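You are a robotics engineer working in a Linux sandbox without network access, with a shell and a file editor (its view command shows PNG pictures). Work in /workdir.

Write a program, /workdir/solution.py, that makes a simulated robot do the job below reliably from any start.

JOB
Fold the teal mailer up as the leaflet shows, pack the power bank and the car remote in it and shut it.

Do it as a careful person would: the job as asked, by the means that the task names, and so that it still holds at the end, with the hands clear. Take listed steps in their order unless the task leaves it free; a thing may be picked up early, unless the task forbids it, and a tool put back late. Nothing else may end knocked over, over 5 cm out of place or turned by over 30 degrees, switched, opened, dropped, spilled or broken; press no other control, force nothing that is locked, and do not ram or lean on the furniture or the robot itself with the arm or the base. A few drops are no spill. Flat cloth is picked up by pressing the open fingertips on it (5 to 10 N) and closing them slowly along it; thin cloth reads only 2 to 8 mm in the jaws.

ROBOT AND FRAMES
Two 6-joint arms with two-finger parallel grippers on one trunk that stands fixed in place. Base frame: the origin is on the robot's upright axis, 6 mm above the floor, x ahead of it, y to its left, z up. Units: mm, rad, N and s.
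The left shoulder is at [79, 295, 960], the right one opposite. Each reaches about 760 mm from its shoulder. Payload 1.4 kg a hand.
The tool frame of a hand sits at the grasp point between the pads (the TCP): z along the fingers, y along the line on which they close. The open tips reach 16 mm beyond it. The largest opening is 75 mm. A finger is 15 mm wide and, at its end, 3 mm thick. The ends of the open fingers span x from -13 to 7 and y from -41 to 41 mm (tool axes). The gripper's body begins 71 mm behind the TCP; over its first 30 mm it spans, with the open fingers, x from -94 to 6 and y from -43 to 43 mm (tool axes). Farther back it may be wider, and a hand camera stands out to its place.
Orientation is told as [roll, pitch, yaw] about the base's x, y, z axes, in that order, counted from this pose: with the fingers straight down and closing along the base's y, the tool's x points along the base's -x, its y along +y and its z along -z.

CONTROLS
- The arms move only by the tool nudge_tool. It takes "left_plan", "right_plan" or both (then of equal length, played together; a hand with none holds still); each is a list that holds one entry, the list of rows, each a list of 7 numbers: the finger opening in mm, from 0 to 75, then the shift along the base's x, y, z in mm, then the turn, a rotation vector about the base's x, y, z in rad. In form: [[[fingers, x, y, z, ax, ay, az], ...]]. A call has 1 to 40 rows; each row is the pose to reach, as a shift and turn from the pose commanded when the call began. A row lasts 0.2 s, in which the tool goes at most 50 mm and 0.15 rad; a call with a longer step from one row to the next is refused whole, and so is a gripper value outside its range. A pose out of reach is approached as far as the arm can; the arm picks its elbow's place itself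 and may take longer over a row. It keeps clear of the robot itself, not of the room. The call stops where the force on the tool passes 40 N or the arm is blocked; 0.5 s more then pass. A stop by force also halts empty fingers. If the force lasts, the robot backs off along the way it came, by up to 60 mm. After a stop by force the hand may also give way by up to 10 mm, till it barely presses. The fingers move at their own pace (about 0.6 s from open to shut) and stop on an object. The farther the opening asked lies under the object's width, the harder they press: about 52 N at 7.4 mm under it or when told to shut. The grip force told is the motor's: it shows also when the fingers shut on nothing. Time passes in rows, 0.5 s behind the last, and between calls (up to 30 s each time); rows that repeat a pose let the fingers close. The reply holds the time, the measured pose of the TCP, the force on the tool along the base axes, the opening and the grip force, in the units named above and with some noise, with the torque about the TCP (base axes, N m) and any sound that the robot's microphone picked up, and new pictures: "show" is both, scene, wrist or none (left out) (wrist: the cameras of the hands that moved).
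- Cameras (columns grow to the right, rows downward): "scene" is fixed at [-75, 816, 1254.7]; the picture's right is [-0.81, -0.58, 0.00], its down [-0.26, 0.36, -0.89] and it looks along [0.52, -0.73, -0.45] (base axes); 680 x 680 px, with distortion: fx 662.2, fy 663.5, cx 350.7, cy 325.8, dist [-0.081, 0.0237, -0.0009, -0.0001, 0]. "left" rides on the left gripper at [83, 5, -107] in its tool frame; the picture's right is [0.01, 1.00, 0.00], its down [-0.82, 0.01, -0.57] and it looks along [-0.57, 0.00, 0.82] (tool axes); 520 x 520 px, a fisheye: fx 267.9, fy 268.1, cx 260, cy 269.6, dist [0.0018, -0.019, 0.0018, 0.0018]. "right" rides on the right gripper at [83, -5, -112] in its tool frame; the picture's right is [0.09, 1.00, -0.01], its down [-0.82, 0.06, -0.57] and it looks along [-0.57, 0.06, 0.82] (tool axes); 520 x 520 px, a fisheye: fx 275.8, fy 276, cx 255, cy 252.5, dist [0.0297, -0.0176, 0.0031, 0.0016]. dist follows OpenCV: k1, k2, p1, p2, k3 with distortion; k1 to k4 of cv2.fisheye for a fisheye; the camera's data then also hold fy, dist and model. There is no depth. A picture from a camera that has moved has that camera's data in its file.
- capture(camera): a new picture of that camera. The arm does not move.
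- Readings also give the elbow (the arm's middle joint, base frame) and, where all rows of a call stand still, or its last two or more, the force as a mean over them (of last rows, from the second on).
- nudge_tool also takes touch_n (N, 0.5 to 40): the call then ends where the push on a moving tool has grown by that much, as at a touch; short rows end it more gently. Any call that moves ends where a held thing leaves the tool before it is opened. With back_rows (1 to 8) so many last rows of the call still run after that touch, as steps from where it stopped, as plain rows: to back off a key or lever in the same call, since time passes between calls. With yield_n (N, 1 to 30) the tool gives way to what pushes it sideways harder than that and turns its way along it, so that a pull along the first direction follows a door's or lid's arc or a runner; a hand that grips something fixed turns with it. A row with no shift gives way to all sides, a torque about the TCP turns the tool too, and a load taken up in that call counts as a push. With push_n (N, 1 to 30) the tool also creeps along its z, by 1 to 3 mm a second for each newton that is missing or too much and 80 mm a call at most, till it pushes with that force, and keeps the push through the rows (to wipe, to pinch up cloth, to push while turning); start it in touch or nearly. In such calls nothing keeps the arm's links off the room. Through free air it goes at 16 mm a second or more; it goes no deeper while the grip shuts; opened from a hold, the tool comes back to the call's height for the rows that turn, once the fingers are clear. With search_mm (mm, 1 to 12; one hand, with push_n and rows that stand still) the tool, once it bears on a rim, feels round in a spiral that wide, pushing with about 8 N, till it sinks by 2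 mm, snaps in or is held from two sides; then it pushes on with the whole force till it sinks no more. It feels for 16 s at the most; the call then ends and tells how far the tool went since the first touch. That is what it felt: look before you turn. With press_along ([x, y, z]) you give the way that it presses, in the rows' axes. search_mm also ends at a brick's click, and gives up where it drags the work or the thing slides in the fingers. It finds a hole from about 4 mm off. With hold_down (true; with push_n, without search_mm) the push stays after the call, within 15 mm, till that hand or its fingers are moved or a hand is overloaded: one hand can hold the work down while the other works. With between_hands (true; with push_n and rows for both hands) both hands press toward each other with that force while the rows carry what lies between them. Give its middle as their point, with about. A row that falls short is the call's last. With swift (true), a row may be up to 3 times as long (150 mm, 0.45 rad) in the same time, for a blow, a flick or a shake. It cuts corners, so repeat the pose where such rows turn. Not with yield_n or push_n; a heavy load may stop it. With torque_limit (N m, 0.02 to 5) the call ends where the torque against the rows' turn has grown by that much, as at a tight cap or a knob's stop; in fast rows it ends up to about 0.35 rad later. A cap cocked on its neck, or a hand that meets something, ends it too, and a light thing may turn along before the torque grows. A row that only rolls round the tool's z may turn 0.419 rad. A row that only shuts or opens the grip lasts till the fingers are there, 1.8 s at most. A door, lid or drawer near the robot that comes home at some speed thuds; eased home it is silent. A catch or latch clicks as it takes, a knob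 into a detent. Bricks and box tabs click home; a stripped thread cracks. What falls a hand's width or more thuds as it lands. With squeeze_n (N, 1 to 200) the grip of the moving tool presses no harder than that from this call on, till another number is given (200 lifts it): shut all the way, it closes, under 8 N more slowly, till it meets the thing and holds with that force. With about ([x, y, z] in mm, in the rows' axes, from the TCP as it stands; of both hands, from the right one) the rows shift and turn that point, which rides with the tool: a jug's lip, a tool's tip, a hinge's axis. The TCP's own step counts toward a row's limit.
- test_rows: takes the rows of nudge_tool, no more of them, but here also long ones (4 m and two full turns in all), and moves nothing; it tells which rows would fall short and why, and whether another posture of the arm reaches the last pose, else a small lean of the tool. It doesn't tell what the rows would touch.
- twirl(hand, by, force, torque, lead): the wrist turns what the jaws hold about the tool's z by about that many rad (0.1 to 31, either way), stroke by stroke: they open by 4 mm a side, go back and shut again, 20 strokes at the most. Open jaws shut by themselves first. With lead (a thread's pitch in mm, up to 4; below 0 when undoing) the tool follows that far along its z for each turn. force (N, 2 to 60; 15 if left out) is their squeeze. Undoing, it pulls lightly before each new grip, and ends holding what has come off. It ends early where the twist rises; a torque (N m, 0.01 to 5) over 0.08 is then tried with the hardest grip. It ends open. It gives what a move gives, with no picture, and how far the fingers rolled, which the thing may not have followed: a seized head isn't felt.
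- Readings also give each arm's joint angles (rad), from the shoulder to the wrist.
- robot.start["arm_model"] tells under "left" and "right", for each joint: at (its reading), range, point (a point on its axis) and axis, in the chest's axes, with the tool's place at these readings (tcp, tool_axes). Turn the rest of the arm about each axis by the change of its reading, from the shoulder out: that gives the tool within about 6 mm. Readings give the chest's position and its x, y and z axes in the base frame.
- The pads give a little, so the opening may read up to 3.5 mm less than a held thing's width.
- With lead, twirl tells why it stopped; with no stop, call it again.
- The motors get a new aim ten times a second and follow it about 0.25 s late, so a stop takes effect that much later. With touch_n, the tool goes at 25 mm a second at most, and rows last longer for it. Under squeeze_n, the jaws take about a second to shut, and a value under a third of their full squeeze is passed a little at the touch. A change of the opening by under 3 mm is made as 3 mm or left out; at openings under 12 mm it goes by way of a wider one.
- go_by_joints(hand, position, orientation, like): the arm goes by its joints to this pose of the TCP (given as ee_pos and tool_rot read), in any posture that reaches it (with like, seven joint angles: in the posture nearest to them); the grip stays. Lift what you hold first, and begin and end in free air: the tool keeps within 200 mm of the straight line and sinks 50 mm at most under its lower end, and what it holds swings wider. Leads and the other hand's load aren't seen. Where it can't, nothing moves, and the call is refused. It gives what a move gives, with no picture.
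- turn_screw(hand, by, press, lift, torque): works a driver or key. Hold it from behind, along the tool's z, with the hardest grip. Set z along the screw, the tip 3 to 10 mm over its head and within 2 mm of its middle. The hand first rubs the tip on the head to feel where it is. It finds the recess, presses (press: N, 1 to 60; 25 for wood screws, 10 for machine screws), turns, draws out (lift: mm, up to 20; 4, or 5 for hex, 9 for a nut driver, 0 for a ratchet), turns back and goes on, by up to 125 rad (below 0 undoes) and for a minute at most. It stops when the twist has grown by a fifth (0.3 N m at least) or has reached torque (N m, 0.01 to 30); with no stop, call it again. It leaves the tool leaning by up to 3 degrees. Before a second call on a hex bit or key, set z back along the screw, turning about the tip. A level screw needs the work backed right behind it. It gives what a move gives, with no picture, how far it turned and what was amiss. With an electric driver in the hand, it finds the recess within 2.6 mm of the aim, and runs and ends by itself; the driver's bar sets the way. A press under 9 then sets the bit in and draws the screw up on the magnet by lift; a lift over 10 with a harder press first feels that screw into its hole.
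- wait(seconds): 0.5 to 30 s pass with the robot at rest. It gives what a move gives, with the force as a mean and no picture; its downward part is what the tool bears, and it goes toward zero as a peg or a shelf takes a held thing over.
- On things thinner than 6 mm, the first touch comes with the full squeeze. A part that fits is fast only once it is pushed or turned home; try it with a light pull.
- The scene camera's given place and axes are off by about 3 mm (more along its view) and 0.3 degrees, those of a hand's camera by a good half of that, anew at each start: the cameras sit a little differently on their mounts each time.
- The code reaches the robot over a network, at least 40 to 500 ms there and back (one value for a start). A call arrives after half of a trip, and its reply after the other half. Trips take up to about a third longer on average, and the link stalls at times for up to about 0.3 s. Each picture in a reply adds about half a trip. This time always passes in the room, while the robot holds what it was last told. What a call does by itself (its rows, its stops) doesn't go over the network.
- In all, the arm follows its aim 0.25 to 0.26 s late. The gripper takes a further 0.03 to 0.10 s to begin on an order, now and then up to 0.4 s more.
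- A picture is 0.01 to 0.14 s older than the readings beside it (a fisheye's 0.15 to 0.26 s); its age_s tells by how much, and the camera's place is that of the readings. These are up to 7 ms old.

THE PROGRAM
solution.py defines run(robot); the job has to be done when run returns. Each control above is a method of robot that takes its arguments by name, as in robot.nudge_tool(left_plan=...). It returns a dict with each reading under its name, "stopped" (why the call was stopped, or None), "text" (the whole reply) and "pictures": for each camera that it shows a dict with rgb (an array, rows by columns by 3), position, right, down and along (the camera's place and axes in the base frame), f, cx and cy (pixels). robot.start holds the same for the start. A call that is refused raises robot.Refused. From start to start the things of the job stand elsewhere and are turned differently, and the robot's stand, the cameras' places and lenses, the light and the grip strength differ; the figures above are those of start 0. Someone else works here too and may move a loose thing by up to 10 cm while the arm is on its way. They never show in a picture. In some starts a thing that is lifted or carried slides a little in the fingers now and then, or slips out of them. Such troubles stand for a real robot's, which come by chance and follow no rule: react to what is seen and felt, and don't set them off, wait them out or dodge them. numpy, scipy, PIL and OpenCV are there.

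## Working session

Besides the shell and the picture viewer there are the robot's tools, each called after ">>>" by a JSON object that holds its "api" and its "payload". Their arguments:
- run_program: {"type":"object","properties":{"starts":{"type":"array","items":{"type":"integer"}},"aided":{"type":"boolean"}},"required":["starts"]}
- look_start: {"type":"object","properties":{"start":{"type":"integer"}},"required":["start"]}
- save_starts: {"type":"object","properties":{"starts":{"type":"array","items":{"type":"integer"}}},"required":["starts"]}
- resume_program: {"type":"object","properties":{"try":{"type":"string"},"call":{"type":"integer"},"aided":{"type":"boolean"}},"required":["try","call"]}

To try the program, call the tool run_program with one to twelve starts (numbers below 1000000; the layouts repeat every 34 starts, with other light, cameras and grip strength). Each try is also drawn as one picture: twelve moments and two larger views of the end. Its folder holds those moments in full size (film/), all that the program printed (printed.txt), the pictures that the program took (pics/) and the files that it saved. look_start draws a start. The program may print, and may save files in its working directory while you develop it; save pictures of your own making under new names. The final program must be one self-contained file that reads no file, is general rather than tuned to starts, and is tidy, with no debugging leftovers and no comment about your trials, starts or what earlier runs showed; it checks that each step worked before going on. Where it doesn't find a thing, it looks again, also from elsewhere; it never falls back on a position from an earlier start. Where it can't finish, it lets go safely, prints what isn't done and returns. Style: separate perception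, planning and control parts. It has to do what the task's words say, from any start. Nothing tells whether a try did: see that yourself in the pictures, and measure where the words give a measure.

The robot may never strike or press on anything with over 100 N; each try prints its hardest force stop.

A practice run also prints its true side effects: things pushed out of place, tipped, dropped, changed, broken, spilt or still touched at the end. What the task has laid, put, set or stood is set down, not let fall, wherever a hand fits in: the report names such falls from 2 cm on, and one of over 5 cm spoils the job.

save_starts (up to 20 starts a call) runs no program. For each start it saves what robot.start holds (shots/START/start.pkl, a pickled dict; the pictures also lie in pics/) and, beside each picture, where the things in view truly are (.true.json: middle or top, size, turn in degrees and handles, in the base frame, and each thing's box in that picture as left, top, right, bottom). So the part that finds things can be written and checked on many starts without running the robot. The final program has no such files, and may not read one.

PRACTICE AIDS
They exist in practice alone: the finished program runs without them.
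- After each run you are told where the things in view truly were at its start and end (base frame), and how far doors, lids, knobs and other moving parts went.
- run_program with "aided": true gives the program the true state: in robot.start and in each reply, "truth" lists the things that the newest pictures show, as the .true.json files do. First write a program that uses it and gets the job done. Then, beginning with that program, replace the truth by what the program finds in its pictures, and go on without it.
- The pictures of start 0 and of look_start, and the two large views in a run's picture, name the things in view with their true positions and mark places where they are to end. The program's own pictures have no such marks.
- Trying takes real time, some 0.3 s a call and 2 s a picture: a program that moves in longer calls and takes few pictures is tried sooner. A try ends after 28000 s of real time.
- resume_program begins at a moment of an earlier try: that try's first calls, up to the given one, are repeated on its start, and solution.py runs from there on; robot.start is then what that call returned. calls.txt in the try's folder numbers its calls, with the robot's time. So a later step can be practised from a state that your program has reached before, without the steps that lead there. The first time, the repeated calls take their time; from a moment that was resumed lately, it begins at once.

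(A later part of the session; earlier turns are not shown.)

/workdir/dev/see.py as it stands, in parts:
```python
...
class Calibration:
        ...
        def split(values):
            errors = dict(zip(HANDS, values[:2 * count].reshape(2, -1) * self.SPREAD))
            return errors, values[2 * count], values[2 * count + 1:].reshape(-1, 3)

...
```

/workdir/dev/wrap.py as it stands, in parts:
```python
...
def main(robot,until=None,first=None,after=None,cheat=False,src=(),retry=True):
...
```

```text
truly, at the end (base frame, mm): teal mailer middle [407.0, -11.0, 742.0], turned -97.0 degrees; teal mailer right wall top middle [397.0, -96.0, 801.0], turned to 80.5 degrees (shut 90.0, open 0.0); teal mailer right outer wall middle [397.0, -99.0, 771.0], turned to 89.6 degrees (shut 90.0, open 0.0); teal mailer right inner wall middle [397.0, -92.0, 773.0], turned to 98.7 degrees (shut 90.0, open 0.0); teal mailer right lid wing middle [399.0, -88.0, 777.0], turned to 90.8 degrees (shut 90.0, open 0.0); teal mailer left wall top middle [417.0, 73.0, 801.0], turned to 80.8 degrees (shut 90.0, open 0.0); teal mailer left outer wall middle [417.0, 77.0, 771.0], turned to 89.6 degrees (shut 90.0, open 0.0); teal mailer left inner wall middle [416.0, 70.0, 773.0], turned to 98.4 degrees (shut 90.0, open 0.0); teal mailer lid middle [407.0, -11.0, 798.0], turned to 91.3 degrees (shut 90.0, open 0.0); teal mailer front wall middle [354.0, -5.0, 771.0], turned to 89.1 degrees (shut 90.0, open 0.0); teal mailer back wall middle [458.0, -17.0, 771.0], turned to 91.3 degrees (shut 90.0, open 0.0)
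truly, parts that move: teal mailer lid turns from 90 (shut) to 0 (open) degrees: -0 at the start, -14.5 to 91.3 on the way, 91.3 at the end; teal mailer right front ear turns from 90 (shut) to 0 (open) degrees: -0 at the start, -67.8 to 161.7 on the way, 89.5 at the end; teal mailer right lid wing turns from 90 (shut) to 0 (open) degrees: 0 at the start, -12.8 to 172 on the way, 90.8 at the end; teal mailer back wall turns from 90 (shut) to 0 (open) degrees: -0 at the start, -0 to 152.3 on the way, 91.3 at the end; teal mailer right back ear turns from 90 (shut) to 0 (open) degrees: 0 at the start, -44.2 to 157 on the way, 89.5 at the end; teal mailer tuck flap turns from 90 (shut) to 0 (open) degrees: -0 at the start, -0 to 130.5 on the way, 88.3 at the end; teal mailer left lid wing turns from 90 (shut) to 0 (open) degrees: 0 at the start, -12.8 to 161.6 on the way, 94.9 at the end; teal mailer right wall top turns from 90 (shut) to 0 (open) degrees: 0 at the start, 0 to 99.2 on the way, 80.5 at the end
The mailer is folded, packed and shut.

start 162192: the program ran to its end; ended at 776 s after 392 calls; force stops 0; side effects: none; picture: runs/102_start162192/film.png
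truly, at the start (base frame, mm): teal mailer middle [392.0, 65.0, 743.0], turned -2.0 degrees; power bank middle [265.0, -281.0, 750.0], turned 162.0 degrees; teal mailer inside top [392.0, 69.0, 745.0], turned -2.0 degrees; car remote middle [344.0, 495.0, 749.0], turned -21.0 degrees; teal mailer left front ear middle [281.0, -12.0, 743.0], turned to -0.0 degrees (shut 90.0, open 0.0); teal mailer left lid wing middle [299.0, 230.0, 743.0], turned to 0.0 degrees (shut 90.0, open 0.0); teal mailer tuck flap middle [400.0, 302.0, 743.0], turned to -0.0 degrees (shut 90.0, open 0.0); teal mailer lid middle [397.0, 226.0, 743.0], turned to -0.0 degrees (shut 90.0, open 0.0); teal mailer left outer wall middle [274.0, 68.0, 743.0], turned to -0.0 degrees (shut 90.0, open 0.0); teal mailer left wall top middle [242.0, 70.0, 743.0], turned to -0.0 degrees (shut 90.0, open 0.0); teal mailer front wall middle [389.0, -17.0, 743.0], turned to 0.0 degrees (shut 90.0, open 0.0); teal mailer left inner wall middle [210.0, 71.0, 743.0], turned to -0.0 degrees (shut 90.0, open 0.0); teal mailer left back ear middle [287.0, 148.0, 743.0], turned to 0.0 degrees (shut 90.0, open 0.0); teal mailer back wall middle [395.0, 146.0, 743.0], turned to -0.0 degrees (shut 90.0, open 0.0); teal mailer right lid wing middle [495.0, 223.0, 743.0], turned to 0.0 degrees (shut 90.0, open 0.0); teal mailer right front ear middle [497.0, -19.0, 743.0], turned to -0.0 degrees (shut 90.0, open 0.0)
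truly, at the end (base frame, mm): teal mailer middle [476.0, 14.0, 743.0], turned -93.0 degrees; teal mailer left wall top middle [481.0, 99.0, 802.0], turned to 83.5 degrees (shut 90.0, open 0.0); teal mailer left outer wall middle [481.0, 102.0, 772.0], turned to 89.6 degrees (shut 90.0, open 0.0); teal mailer left inner wall middle [481.0, 95.0, 773.0], turned to 95.8 degrees (shut 90.0, open 0.0); teal mailer right wall top middle [472.0, -71.0, 802.0], turned to 80.1 degrees (shut 90.0, open 0.0); teal mailer right outer wall middle [472.0, -75.0, 772.0], turned to 89.6 degrees (shut 90.0, open 0.0); teal mailer right inner wall middle [472.0, -68.0, 774.0], turned to 99.1 degrees (shut 90.0, open 0.0); teal mailer front wall middle [423.0, 16.0, 772.0], turned to 89.1 degrees (shut 90.0, open 0.0); teal mailer lid middle [477.0, 14.0, 799.0], turned to 91.3 degrees (shut 90.0, open 0.0)
truly, parts that move: teal mailer left front ear turns from 90 (shut) to 0 (open) degrees: -0 at the start, -69.2 to 164.1 on the way, 89.5 at the end; teal mailer left lid wing turns from 90 (shut) to 0 (open) degrees: 0 at the start, -11.2 to 157.6 on the way, 92.3 at the end; teal mailer tuck flap turns from 90 (shut) to 0 (open) degrees: -0 at the start, -0 to 133.5 on the way, 88.3 at the end; teal mailer lid turns from 90 (shut) to 0 (open) degrees: -0 at the start, -14.7 to 91.3 on the way, 91.3 at the end; teal mailer left outer wall turns from 90 (shut) to 0 (open) degrees: -0 at the start, -0 to 90.6 on the way, 89.6 at the end; teal mailer left wall top turns from 90 (shut) to 0 (open) degrees: -0 at the start, -0 to 98.6 on the way, 83.5 at the end; teal mailer front wall turns from 90 (shut) to 0 (open) degrees: 0 at the start, 0 to 159.9 on the way, 89.1 at the end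; teal mailer left inner wall turns from 90 (shut) to 0 (open) degrees: -0 at the start, -0 to 99.8 on the way, 95.8 at the end
The mailer is folded, packed and shut.

start 359665: the program ran to its end; ended at 870 s after 440 calls; force stops 0; side effects: none; picture: runs/102_start359665/film.png
truly, at the start (base frame, mm): teal mailer middle [456.0, -25.0, 737.0], turned -51.0 degrees; power bank middle [532.0, -329.0, 744.0], turned 23.0 degrees; teal mailer inside top [459.0, -22.0, 739.0], turned -51.0 degrees; car remote middle [450.0, 233.0, 744.0], turned -4.0 degrees; teal mailer left inner wall middle [343.0, 117.0, 737.0], turned to 0.0 degrees (shut 90.0, open 0.0); teal mailer left wall top middle [363.0, 93.0, 737.0], turned to 0.0 degrees (shut 90.0, open 0.0); teal mailer left outer wall middle [383.0, 67.0, 737.0], turned to -0.0 degrees (shut 90.0, open 0.0); teal mailer left front ear middle [326.0, 10.0, 737.0], turned to -0.0 degrees (shut 90.0, open 0.0); teal mailer left back ear middle [452.0, 110.0, 737.0], turned to 0.0 degrees (shut 90.0, open 0.0); teal mailer left lid wing middle [522.0, 153.0, 737.0], turned to 0.0 degrees (shut 90.0, open 0.0); teal mailer front wall middle [393.0, -75.0, 737.0], turned to 0.0 degrees (shut 90.0, open 0.0); teal mailer back wall middle [520.0, 26.0, 737.0], turned to -0.0 degrees (shut 90.0, open 0.0); teal mailer lid middle [583.0, 76.0, 737.0], turned to -0.0 degrees (shut 90.0, open 0.0); teal mailer right front ear middle [461.0, -159.0, 737.0], turned to -0.0 degrees (shut 90.0, open 0.0); teal mailer tuck flap middle [642.0, 123.0, 737.0], turned to -0.0 degrees (shut 90.0, open 0.0); teal mailer right outer wall middle [529.0, -117.0, 737.0], turned to -0.0 degrees (shut 90.0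, open 0.0)
truly, at the end (base frame, mm): teal mailer middle [426.0, 22.0, 737.0], turned -93.0 degrees; teal mailer left wall top middle [430.0, 107.0, 796.0], turned to 83.4 degrees (shut 90.0, open 0.0); teal mailer left outer wall middle [430.0, 111.0, 767.0], turned to 89.6 degrees (shut 90.0, open 0.0); teal mailer left inner wall middle [430.0, 103.0, 768.0], turned to 95.8 degrees (shut 90.0, open 0.0); teal mailer right wall top middle [422.0, -63.0, 796.0], turned to 79.2 degrees (shut 90.0, open 0.0); teal mailer right outer wall middle [422.0, -66.0, 767.0], turned to 89.6 degrees (shut 90.0, open 0.0); teal mailer right inner wall middle [422.0, -59.0, 768.0], turned to 99.9 degrees (shut 90.0, open 0.0); teal mailer front wall middle [373.0, 25.0, 766.0], turned to 89.1 degrees (shut 90.0, open 0.0); teal mailer tuck flap middle [376.0, 24.0, 765.0], turned to 88.3 degrees (shut 90.0, open 0.0); teal mailer lid middle [426.0, 22.0, 793.0], turned to 91.3 degrees (shut 90.0, open 0.0)
truly, parts that move: teal mailer left inner wall turns from 90 (shut) to 0 (open) degrees: 0 at the start, 0 to 111.1 on the way, 95.8 at the end; teal mailer left wall top turns from 90 (shut) to 0 (open) degrees: 0 at the start, 0 to 98.9 on the way, 83.4 at the end; teal mailer left outer wall turns from 90 (shut) to 0 (open) degrees: -0 at the start, -0 to 90.5 on the way, 89.6 at the end; teal mailer left front ear turns from 90 (shut) to 0 (open) degrees: -0 at the start, -52.1 to 159.1 on the way, 89.5 at the end; teal mailer left back ear turns from 90 (shut) to 0 (open) degrees: 0 at the start, -43.5 to 164.5 on the way, 89.5 at the end; teal mailer left lid wing turns from 90 (shut) to 0 (open) degrees: 0 at the start, -5.2 to 158.1 on the way, 92.7 at the end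; teal mailer front wall turns from 90 (shut) to 0 (open) degrees: 0 at the start, 0 to 153.1 on the way, 89.1 at the end; teal mailer back wall turns from 90 (shut) to 0 (open) degrees: -0 at the start, -0 to 152 on the way, 91.3 at the end
The mailer is folded, packed and shut.

start 564585: the program ran to its end; ended at 775 s after 389 calls; force stops 0; side effects: none; picture: runs/102_start564585/film.png
truly, at the start (base frame, mm): teal mailer middle [307.0, 205.0, 735.0], turned 155.0 degrees; power bank middle [358.0, 375.0, 742.0], turned -124.0 degrees; teal mailer inside top [305.0, 202.0, 737.0], turned 155.0 degrees; car remote middle [547.0, -147.0, 742.0], turned -63.0 degrees; teal mailer right front ear middle [243.0, 323.0, 735.0], turned to -0.0 degrees (shut 90.0, open 0.0); teal mailer right inner wall middle [142.0, 282.0, 735.0], turned to 0.0 degrees (shut 90.0, open 0.0); teal mailer right wall top middle [171.0, 268.0, 735.0], turned to 0.0 degrees (shut 90.0, open 0.0); teal mailer right outer wall middle [200.0, 255.0, 735.0], turned to -0.0 degrees (shut 90.0, open 0.0); teal mailer front wall middle [341.0, 279.0, 735.0], turned to 0.0 degrees (shut 90.0, open 0.0); teal mailer right back ear middle [175.0, 178.0, 735.0], turned to 0.0 degrees (shut 90.0, open 0.0)
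truly, at the end (base frame, mm): teal mailer middle [420.0, -4.0, 735.0], turned -92.0 degrees; teal mailer right wall top middle [417.0, -89.0, 794.0], turned to 79.8 degrees (shut 90.0, open 0.0); teal mailer left wall top middle [423.0, 81.0, 794.0], turned to 79.9 degrees (shut 90.0, open 0.0); teal mailer right outer wall middle [417.0, -92.0, 765.0], turned to 89.6 degrees (shut 90.0, open 0.0); teal mailer right inner wall middle [417.0, -85.0, 766.0], turned to 99.4 degrees (shut 90.0, open 0.0); teal mailer left outer wall middle [423.0, 85.0, 765.0], turned to 89.6 degrees (shut 90.0, open 0.0); teal mailer left inner wall middle [422.0, 78.0, 766.0], turned to 99.3 degrees (shut 90.0, open 0.0); teal mailer left lid wing middle [423.0, 73.0, 770.0], turned to 90.7 degrees (shut 90.0, open 0.0); teal mailer lid middle [420.0, -4.0, 791.0], turned to 91.3 degrees (shut 90.0, open 0.0); teal mailer front wall middle [367.0, -2.0, 764.0], turned to 89.1 degrees (shut 90.0, open 0.0); teal mailer back wall middle [472.0, -6.0, 765.0], turned to 91.3 degrees (shut 90.0, open 0.0)
truly, parts that move: teal mailer right front ear turns from 90 (shut) to 0 (open) degrees: -0 at the start, -46 to 161 on the way, 89.5 at the end; teal mailer right inner wall turns from 90 (shut) to 0 (open) degrees: 0 at the start, 0 to 111.3 on the way, 99.4 at the end; teal mailer right wall top turns from 90 (shut) to 0 (open) degrees: 0 at the start, 0 to 98.8 on the way, 79.8 at the end; teal mailer right outer wall turns from 90 (shut) to 0 (open) degrees: -0 at the start, -0 to 90.5 on the way, 89.6 at the end; teal mailer front wall turns from 90 (shut) to 0 (open) degrees: 0 at the start, 0 to 152 on the way, 89.1 at the end; teal mailer right back ear turns from 90 (shut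) to 0 (open) degrees: 0 at the start, -42.5 to 155.2 on the way, 89.5 at the end; teal mailer left front ear turns from 90 (shut) to 0 (open) degrees: -0 at the start, -46 to 159.9 on the way, 89.5 at the end; teal mailer back wall turns from 90 (shut) to 0 (open) degrees: -0 at the start, -0 to 151.7 on the way, 91.3 at the end
The mailer is folded, packed and shut.

start 655573: the program ran to its end; ended at 796 s after 418 calls; force stops 0; side effects: none; picture: runs/102_start655573/film.png
truly, at the start (base frame, mm): teal mailer middle [393.0, 123.0, 746.0], turned -116.0 degrees; power bank middle [560.0, -249.0, 753.0], turned -36.0 degrees; teal mailer inside top [397.0, 121.0, 748.0], turned -116.0 degrees; car remote middle [273.0, 292.0, 753.0], turned -99.0 degrees; teal mailer left front ear middle [368.0, 255.0, 746.0], turned to -0.0 degrees (shut 90.0, open 0.0); teal mailer left wall top middle [459.0, 258.0, 746.0], turned to 0.0 degrees (shut 90.0, open 0.0); teal mailer left inner wall middle [473.0, 286.0, 746.0], turned to 0.0 degrees (shut 90.0, open 0.0); teal mailer left outer wall middle [445.0, 229.0, 746.0], turned to -0.0 degrees (shut 90.0, open 0.0); teal mailer front wall middle [320.0, 159.0, 746.0], turned to 0.0 degrees (shut 90.0, open 0.0); teal mailer left back ear middle [512.0, 185.0, 746.0], turned to 0.0 degrees (shut 90.0, open 0.0); teal mailer back wall middle [466.0, 87.0, 746.0], turned to -0.0 degrees (shut 90.0, open 0.0); teal mailer right front ear middle [274.0, 61.0, 746.0], turned to -0.0 degrees (shut 90.0, open 0.0); teal mailer left lid wing middle [582.0, 140.0, 746.0], turned to 0.0 degrees (shut 90.0, open 0.0); teal mailer right outer wall middle [342.0, 17.0, 746.0], turned to -0.0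 degrees (shut 90.0, open 0.0); teal mailer lid middle [538.0, 52.0, 746.0], turned to -0.0 degrees (shut 90.0, open 0.0); teal mailer right back ear middle [418.0, -9.0, 746.0], turned to 0.0 degrees (shut 90.0, open 0.0)
truly, at the end (base frame, mm): teal mailer middle [416.0, 3.0, 746.0], turned -98.0 degrees; teal mailer right wall top middle [404.0, -81.0, 805.0], turned to 80.9 degrees (shut 90.0, open 0.0); teal mailer right outer wall middle [403.0, -84.0, 776.0], turned to 89.6 degrees (shut 90.0, open 0.0); teal mailer right inner wall middle [404.0, -77.0, 777.0], turned to 98.3 degrees (shut 90.0, open 0.0); teal mailer left wall top middle [428.0, 87.0, 805.0], turned to 80.3 degrees (shut 90.0, open 0.0); teal mailer left outer wall middle [429.0, 91.0, 776.0], turned to 89.6 degrees (shut 90.0, open 0.0); teal mailer left inner wall middle [428.0, 84.0, 777.0], turned to 98.9 degrees (shut 90.0, open 0.0); teal mailer lid middle [416.0, 3.0, 802.0], turned to 91.2 degrees (shut 90.0, open 0.0); teal mailer front wall middle [364.0, 11.0, 775.0], turned to 89.1 degrees (shut 90.0, open 0.0)
truly, parts that move: teal mailer left front ear turns from 90 (shut) to 0 (open) degrees: -0 at the start, -68.4 to 162.2 on the way, 89.5 at the end; teal mailer left wall top turns from 90 (shut) to 0 (open) degrees: 0 at the start, 0 to 99.1 on the way, 80.3 at the end; teal mailer left inner wall turns from 90 (shut) to 0 (open) degrees: 0 at the start, 0 to 111.7 on the way, 98.9 at the end; teal mailer left outer wall turns from 90 (shut) to 0 (open) degrees: -0 at the start, -0 to 90.6 on the way, 89.6 at the end; teal mailer front wall turns from 90 (shut) to 0 (open) degrees: 0 at the start, 0 to 159.6 on the way, 89.1 at the end; teal mailer left back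 ear turns from 90 (shut) to 0 (open) degrees: 0 at the start, -44 to 172 on the way, 89.5 at the end; teal mailer back wall turns from 90 (shut) to 0 (open) degrees: -0 at the start, -0 to 152.2 on the way, 91.3 at the end; teal mailer right front ear turns from 90 (shut) to 0 (open) degrees: -0 at the start, -68.4 to 160.7 on the way, 89.5 at the end
The mailer is folded, packed and shut.
```

```bash
cd /workdir
sed -n 100,178p runs/102_start253814/calls.txt | awk '{printf "%s %s %s; ",$1,$2,substr($4,1,1)}'; ls runs/102_start253814/film; ls runs/102_start253814/pics | grep png | tail -24 | tr '\n' ' '; cat src/e_eyes.py
```

```text
100 166.6 c; 101 166.9 c; 102 169.6 n; 103 175.5 n; 104 176.9 n; 105 179.0 n; 106 179.1 c; 107 179.3 c; 108 183.6 n; 109 186.2 n; 110 186.4 c; 111 189.2 n; 112 190.7 n; 113 191.9 n; 114 194.1 n; 115 195.6 n; 116 198.4 n; 117 198.6 c; 118 203.3 n; 119 206.2 n; 120 212.7 n; 121 214.2 n; 122 215.8 n; 123 220.5 n; 124 221.9 n; 125 223.6 n; 126 227.5 n; 127 230.5 n; 128 230.7 c; 129 230.9 c; 130 234.3 n; 131 238.6 n; 132 241.3 n; 133 249.8 n; 134 251.6 n; 135 254.3 n; 136 254.4 c; 137 257.7 n; 138 257.8 c; 139 260.8 n; 140 262.2 n; 141 263.4 n; 142 265.8 n; 143 267.4 n; 144 270.3 n; 145 270.4 c; 146 273.0 n; 147 274.6 n; 148 281.3 n; 149 289.9 n; 150 292.2 n; 151 296.6 n; 152 299.7 n; 153 299.8 c; 154 303.9 n; 155 304.1 c; 156 308.3 n; 157 308.4 c; 158 312.2 n; 159 313.8 n; 160 316.9 n; 161 318.5 n; 162 320.1 n; 163 324.0 n; 164 327.1 n; 165 327.2 c; 166 327.4 c; 167 332.8 n; 168 332.9 c; 169 333.1 c; 170 338.5 n; 171 338.6 c; 172 338.9 c; 173 343.9 n; 174 345.5 n; 175 349.2 n; 176 350.6 n; 177 352.4 n; 178 355.8 n; 00_0s.png
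01_18s.png
02_45s.png
03_64s.png
04_83s.png
05_110s.png
06_134s.png
07_170s.png
08_203s.png
09_241s.png
10_308s.png
11_356s.png
105_left.png 107_left.png 109_left.png 119_left.png 123_left.png 124_right.png 131_left.png 132_right.png 135_right.png 143_right.png 157_left.png 158_right.png 167_left.png 169_left.png 177_left.png 186_left.png 188_left.png 191_left.png 200_left.png 201_right.png 203_left.png 204_right.png 206_left.png 207_right.png class Eyes:
    """Takes pictures with the hands' cameras and keeps what they have shown."""

    FREE, ON_TABLE = (30, 30, 30, 0.1, 0.1, 0.1), (15, 15, 1, 0.004, 0.004, 0.1)
    WIDE, CLOSE = (24, 24, 16, 12, 8, 5, 3, 3, 2), (8, 6, 4, 3, 3, 2)
    USUAL_TABLE = 740.0

    def __init__(self, rig):
        self.rig = rig
        self.calibration = Calibration(rig.arms, self.USUAL_TABLE)
        self.mailer, self.table, self.items = None, None, {}
        self.touched, self.locked, self.worked = True, set(), {}

    @property
    def surface(self):
        return self.calibration.height - CARD / 2

    def view(self, hand):
        rig = self.rig
        picture = rig.picture(hand)
        view = View(picture, hand, rig.joints(hand), rig.read_pose(hand))
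        view.camera = self.calibration.camera(view)
        parts = [apply(rig.true_pose(each), part) for each in HANDS
                 for part in gripper_parts(rig.opening(each)) + (wrist_parts() if each != hand else [])]
        for each in HANDS:
            _, shoulder, elbow, wrist = rig.arms[each].forward(rig.joints(each))[1][:4]
            parts += [(corners(*[(-45, 45)] * 3) + np.array(link)[:, None]).reshape(-1, 3)
                      for link in ((shoulder, elbow), (elbow, wrist)) if each != hand]
        view.hide(parts, 6)
        return view

    def sight_blank(self, view):
        """Look for the flat blank and, if it is in view, improve the calibration by it."""
        calibration = self.calibration
        for anew in (False, True)[self.mailer is None:]:
            place = search_place([view], FLAT, calibration.height, range(0, 360, 4)) if anew else self.mailer.place
            mailer, covariance, found, due = fit_mailer([view], Mailer(place, FLAT), self.FREE, {}, self.WIDE)
            if found > max(80, 0.7 * due):
                calibration.add(view, mailer.place, covariance, self.touched)
                self.mailer, self.touched = Mailer(calibration.place(), FLAT), False
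                return True
        return False

    def expect(self, worked):
        """Take note of the least, the likely and the greatest angle at which creases will be found next."""
        self.worked = {name: limits for name, limits in {**self.worked, **worked}.items() if name not in self.locked}

    def follow_mailer(self, views):
        """Find the mailer again, and the angles of the creases that were worked on."""
        height, worked = self.calibration.height, self.worked
        likely = {**self.mailer.angles, **{name: limits[1] for name, limits in worked.items()}}
        loose = {name: 12 if name in worked else 6 if abs(likely[name]) > 8 else 1
                 for name in list(PANELS)[1:] if name not in self.locked}
        for anew, angles in itertools.product((False, True), (likely, self.mailer.angles)):
            place = search_place(views, angles, height, range(0, 360, 4)) if anew else self.mailer.place
            mailer = fit_mailer(views, Mailer(place, angles), self.ON_TABLE, loose, self.WIDE)[0]._replace(angles=angles)
            for name in filter(worked.get, PANELS):
                mailer = search_crease(views, mailer, name, *worked[name])
            mailer, _, found, due = fit_mailer(views, mailer, self.ON_TABLE, loose, self.CLOSE)
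            if found > max(50, 0.6 * due):
                self.mailer, self.worked = Mailer(levelled(mailer.place, height), mailer.angles), {}
                return True
        return False

    def lock(self, angles):
        """Take note of creases that can no longer move."""
        self.mailer = Mailer(self.mailer.place, {**self.mailer.angles, **angles})
        self.locked |= set(angles)
        self.expect({})

    def sight_item(self, views, name, least=0.6):
        """Look for an item on the table; `least` is how well it must fit the pictures."""
        views = [view.without(self.mailer) for view in views]
        expected = [self.items[name].place] if name in self.items else []
        for item, fit in search_item(views, name, self.surface + USUAL_SIZES[name][2] / 2, expected):
            off_table, among_others = self.table.room(item.place[:3, 3]) <= 0, self.table.clearance(item.place[:3, 3]) < 0
            if fit > (0.88 if off_table else 0.75 if among_others else least):
                self.items[name] = item
                return True
        return False

    def map_table(self, views):
        """Find the items and the free table in pictures that were taken while the calibration went on."""
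        for view in views:
            view.camera = self.calibration.camera(view)
        ground = Ground([view.without(self.mailer) for view in views], self.surface)
        self.table = Table(ground, mailer_parts(self.mailer))
        for name in USUAL_SIZES:
            self.sight_item(views, name)
        self.table = Table(ground, mailer_parts(self.mailer) + [
            apply(item.place, item_hull(item) * item.size) for item in self.items.values()])
```

View /workdir/runs/102_start253814/film.png

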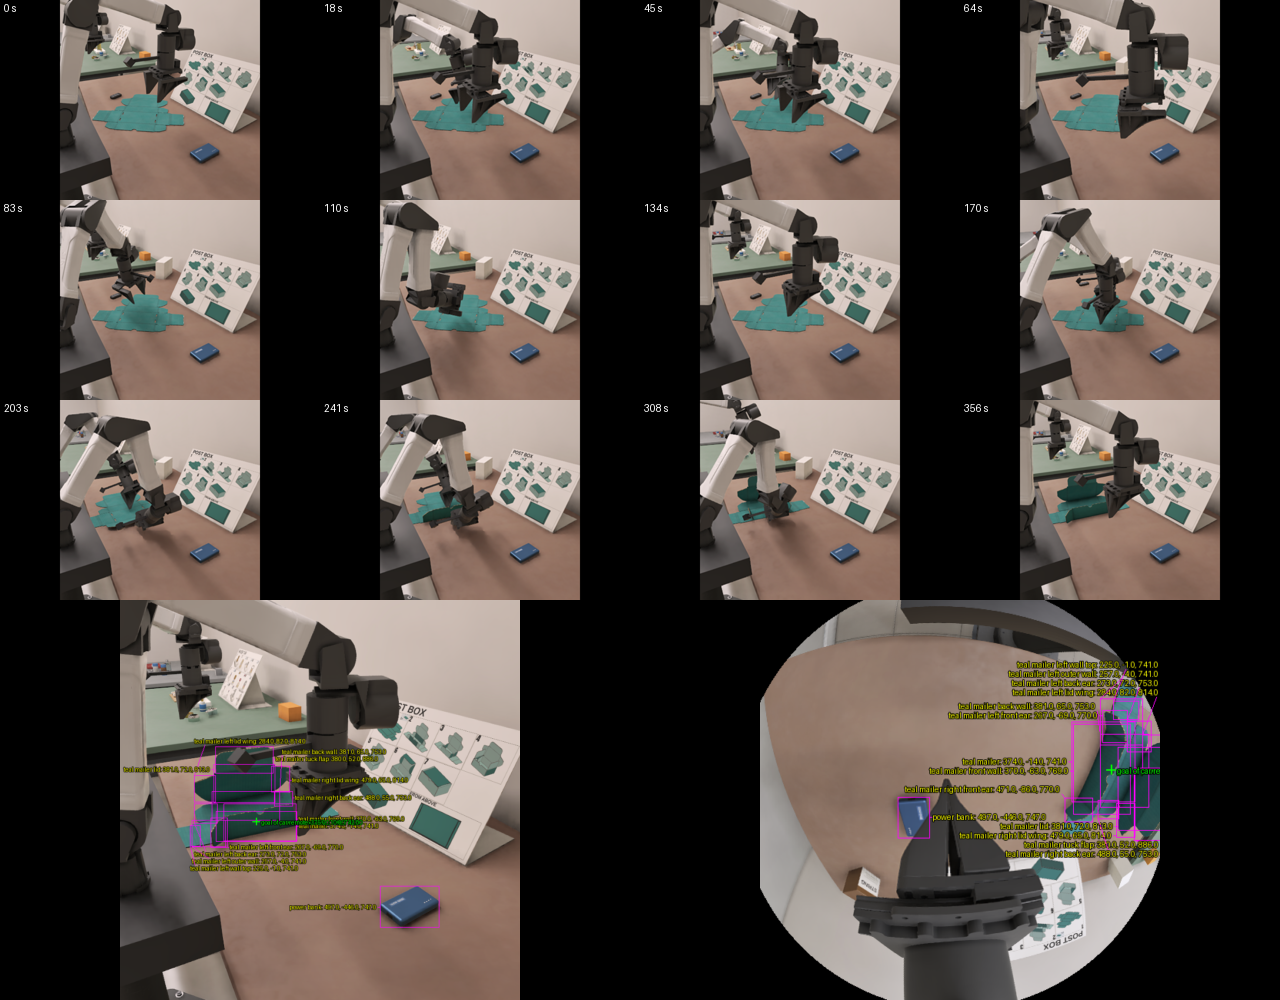

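```bash
cd /workdir && python3 -c "
import cv2,numpy as np
d='runs/102_start253814/pics/'
N='131_left 135_right 143_right 157_left 158_right 167_left 169_left 177_left 186_left 188_left 191_left 200_left'.split()
L=[]
for n in N:
    im=cv2.resize(cv2.imread(d+n+'.png')[:360,60:460][::-1,::-1],(333,300)); cv2.putText(im,n,(4,16),0,.5,(0,255,255),1); L.append(im)
cv2.imwrite('dev/t.png',np.vstack([np.hstack(L[i:i+4]) for i in (0,4,8)]))"
```

```text
(no output)
```

View /workdir/dev/t.png

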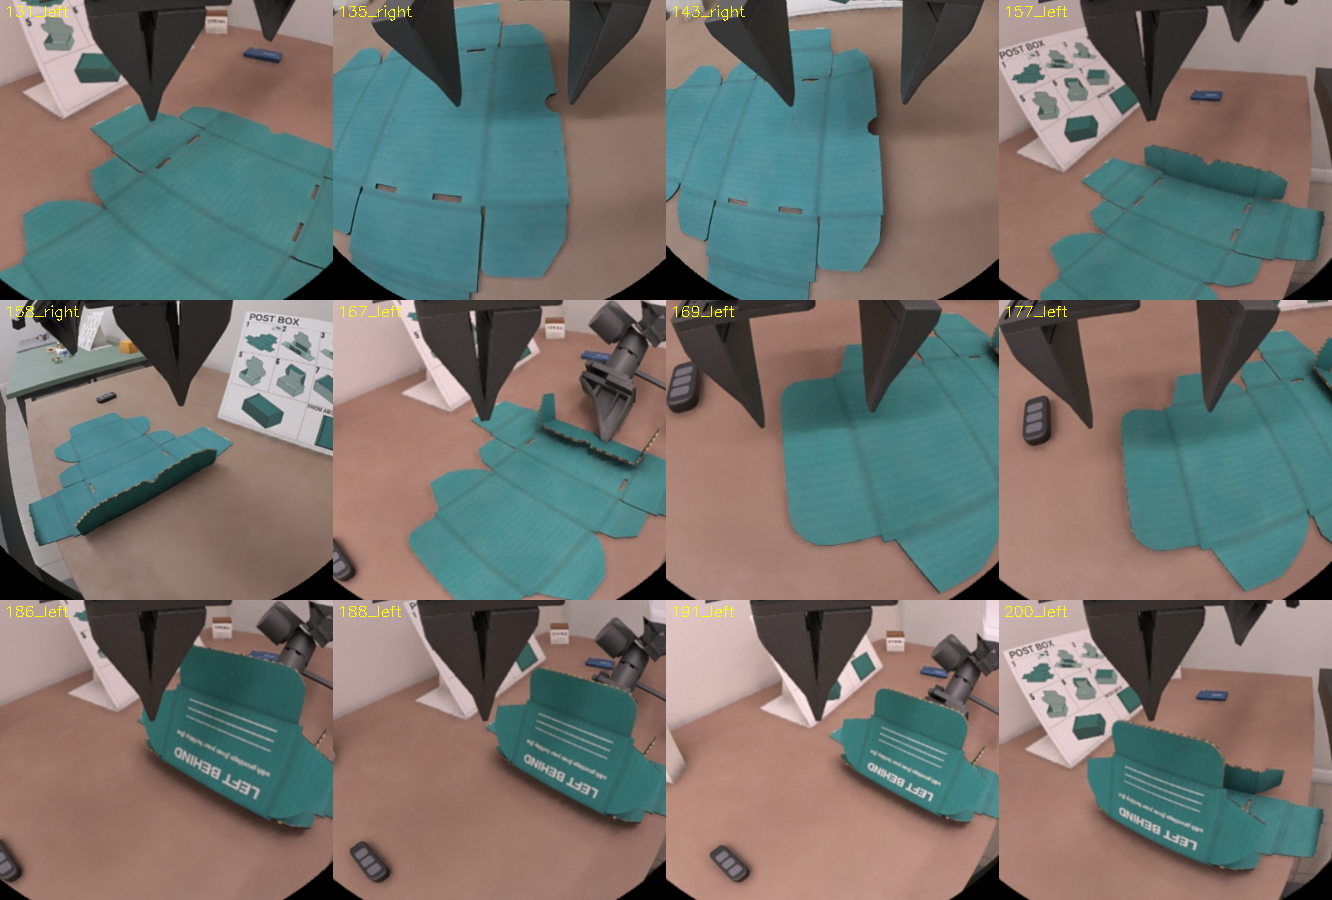

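```bash
cd /workdir && cat > solution.py <<'E'
import sys; sys.path.insert(0,'/workdir/dev')
from wrap import main
def run(robot): main(robot,until=3)
E
cat lg.sh; bash lg.sh 100 43 3 3 | cut -c1-170
```

```text
# lg.sh RUN START FROM_STEP [TO_STEP]
awk -v a="== step $3 " -v b="== step ${4:-99} " 'index($0,a){p=1} index($0,b){p=0} p' runs/$(printf %03d $1)_start$2/log.txt | sed -E 's/\[ +/[/g; s/  +/ /g' | awk '{ if (match($0,/\|[^|]*\|/)) { s=substr($0,RSTART,RLENGTH); if (s==l) sub(/\|[^|]*\|/,""); l=s }; print }'
```

>>> {"api": "run_program", "payload": {"starts": [253814], "aided": true}}

```text
start 253814: the program ran to its end; ended at 439 s after 205 calls; force stops 2, the hardest at 41 N; side effects: post box front is still touched; picture: runs/103_start253814/film.png
truly, at the start (base frame, mm): teal mailer middle [397.0, -94.0, 741.0], turned -35.0 degrees; power bank middle [497.0, -446.0, 747.0], turned -175.0 degrees; teal mailer inside top [399.0, -91.0, 742.0], turned -35.0 degrees; car remote middle [377.0, 178.0, 747.0], turned -160.0 degrees; teal mailer right front ear middle [440.0, -221.0, 741.0], turned to -0.0 degrees (shut 90.0, open 0.0); teal mailer front wall middle [350.0, -161.0, 741.0], turned to 0.0 degrees (shut 90.0, open 0.0); teal mailer right outer wall middle [493.0, -161.0, 741.0], turned to -0.0 degrees (shut 90.0, open 0.0); teal mailer right wall top middle [520.0, -179.0, 741.0], turned to 0.0 degrees (shut 90.0, open 0.0); teal mailer right inner wall middle [546.0, -197.0, 741.0], turned to 0.0 degrees (shut 90.0, open 0.0); teal mailer left front ear middle [262.0, -98.0, 741.0], turned to -0.0 degrees (shut 90.0, open 0.0); teal mailer right back ear middle [531.0, -90.0, 741.0], turned to 0.0 degrees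 (shut 90.0, open 0.0); teal mailer left outer wall middle [300.0, -27.0, 741.0], turned to -0.0 degrees (shut 90.0, open 0.0); teal mailer back wall middle [443.0, -27.0, 741.0], turned to -0.0 degrees (shut 90.0, open 0.0); teal mailer left wall top middle [274.0, -8.0, 741.0], turned to 0.0 degrees (shut 90.0, open 0.0); teal mailer left inner wall middle [247.0, 10.0, 741.0], turned to 0.0 degrees (shut 90.0, open 0.0); teal mailer left back ear middle [354.0, 33.0, 741.0], turned to 0.0 degrees (shut 90.0, open 0.0)
truly, at the end (base frame, mm): teal mailer middle [367.0, -18.0, 741.0], turned -7.0 degrees; power bank middle [497.0, -446.0, 747.0], turned -175.0 degrees; teal mailer inside top [368.0, -14.0, 742.0], turned -7.0 degrees; car remote middle [487.0, 337.0, 747.0], turned -174.0 degrees; teal mailer front wall middle [364.0, -43.0, 750.0], turned to 161.2 degrees (shut 90.0, open 0.0); teal mailer left front ear middle [273.0, -40.0, 770.0], turned to -74.8 degrees (shut 90.0, open 0.0); teal mailer left outer wall middle [250.0, -3.0, 741.0], turned to 0.0 degrees (shut 90.0, open 0.0); teal mailer right front ear middle [453.0, -62.0, 770.0], turned to -74.8 degrees (shut 90.0, open 0.0); teal mailer back wall middle [377.0, 61.0, 752.0], turned to 23.4 degrees (shut 90.0, open 0.0); teal mailer left wall top middle [218.0, 0.0, 741.0], turned to -0.0 degrees (shut 90.0, open 0.0); teal mailer lid middle [378.0, 68.0, 811.0], turned to 88.6 degrees (shut 90.0, open 0.0); teal mailer right outer wall middle [484.0, -32.0, 741.0], turned to 0.1 degrees (shut 90.0, open 0.0); teal mailer left back ear middle [269.0, 73.0, 752.0], turned to 0.1 degrees (shut 90.0, open 0.0); teal mailer left lid wing middle [281.0, 84.0, 813.0], turned to -10.9 degrees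 (shut 90.0, open 0.0); teal mailer left inner wall middle [187.0, 4.0, 741.0], turned to -0.0 degrees (shut 90.0, open 0.0); teal mailer tuck flap middle [375.0, 49.0, 883.0], turned to -20.7 degrees (shut 90.0, open 0.0)
truly, parts that move: teal mailer right front ear turns from 90 (shut) to 0 (open) degrees: -0 at the start, -76.8 to -0 on the way, -74.8 at the end; teal mailer front wall turns from 90 (shut) to 0 (open) degrees: 0 at the start, 0 to 162.6 on the way, 161.2 at the end; teal mailer right outer wall turns from 90 (shut) to 0 (open) degrees: -0 at the start, -0 to 0.2 on the way, 0.1 at the end; teal mailer right wall top turns from 90 (shut) to 0 (open) degrees: 0 at the start, 0 to 0 on the way, -0 at the end; teal mailer right inner wall turns from 90 (shut) to 0 (open) degrees: 0 at the start, 0 to 0 on the way, -0 at the end; teal mailer left front ear turns from 90 (shut) to 0 (open) degrees: -0 at the start, -76.8 to -0 on the way, -74.8 at the end; teal mailer right back ear turns from 90 (shut) to 0 (open) degrees: 0 at the start, 0 to 0.1 on the way, 0.1 at the end; teal mailer left outer wall turns from 90 (shut) to 0 (open) degrees: -0 at the start, -0 to 0.3 on the way, 0 at the end
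```

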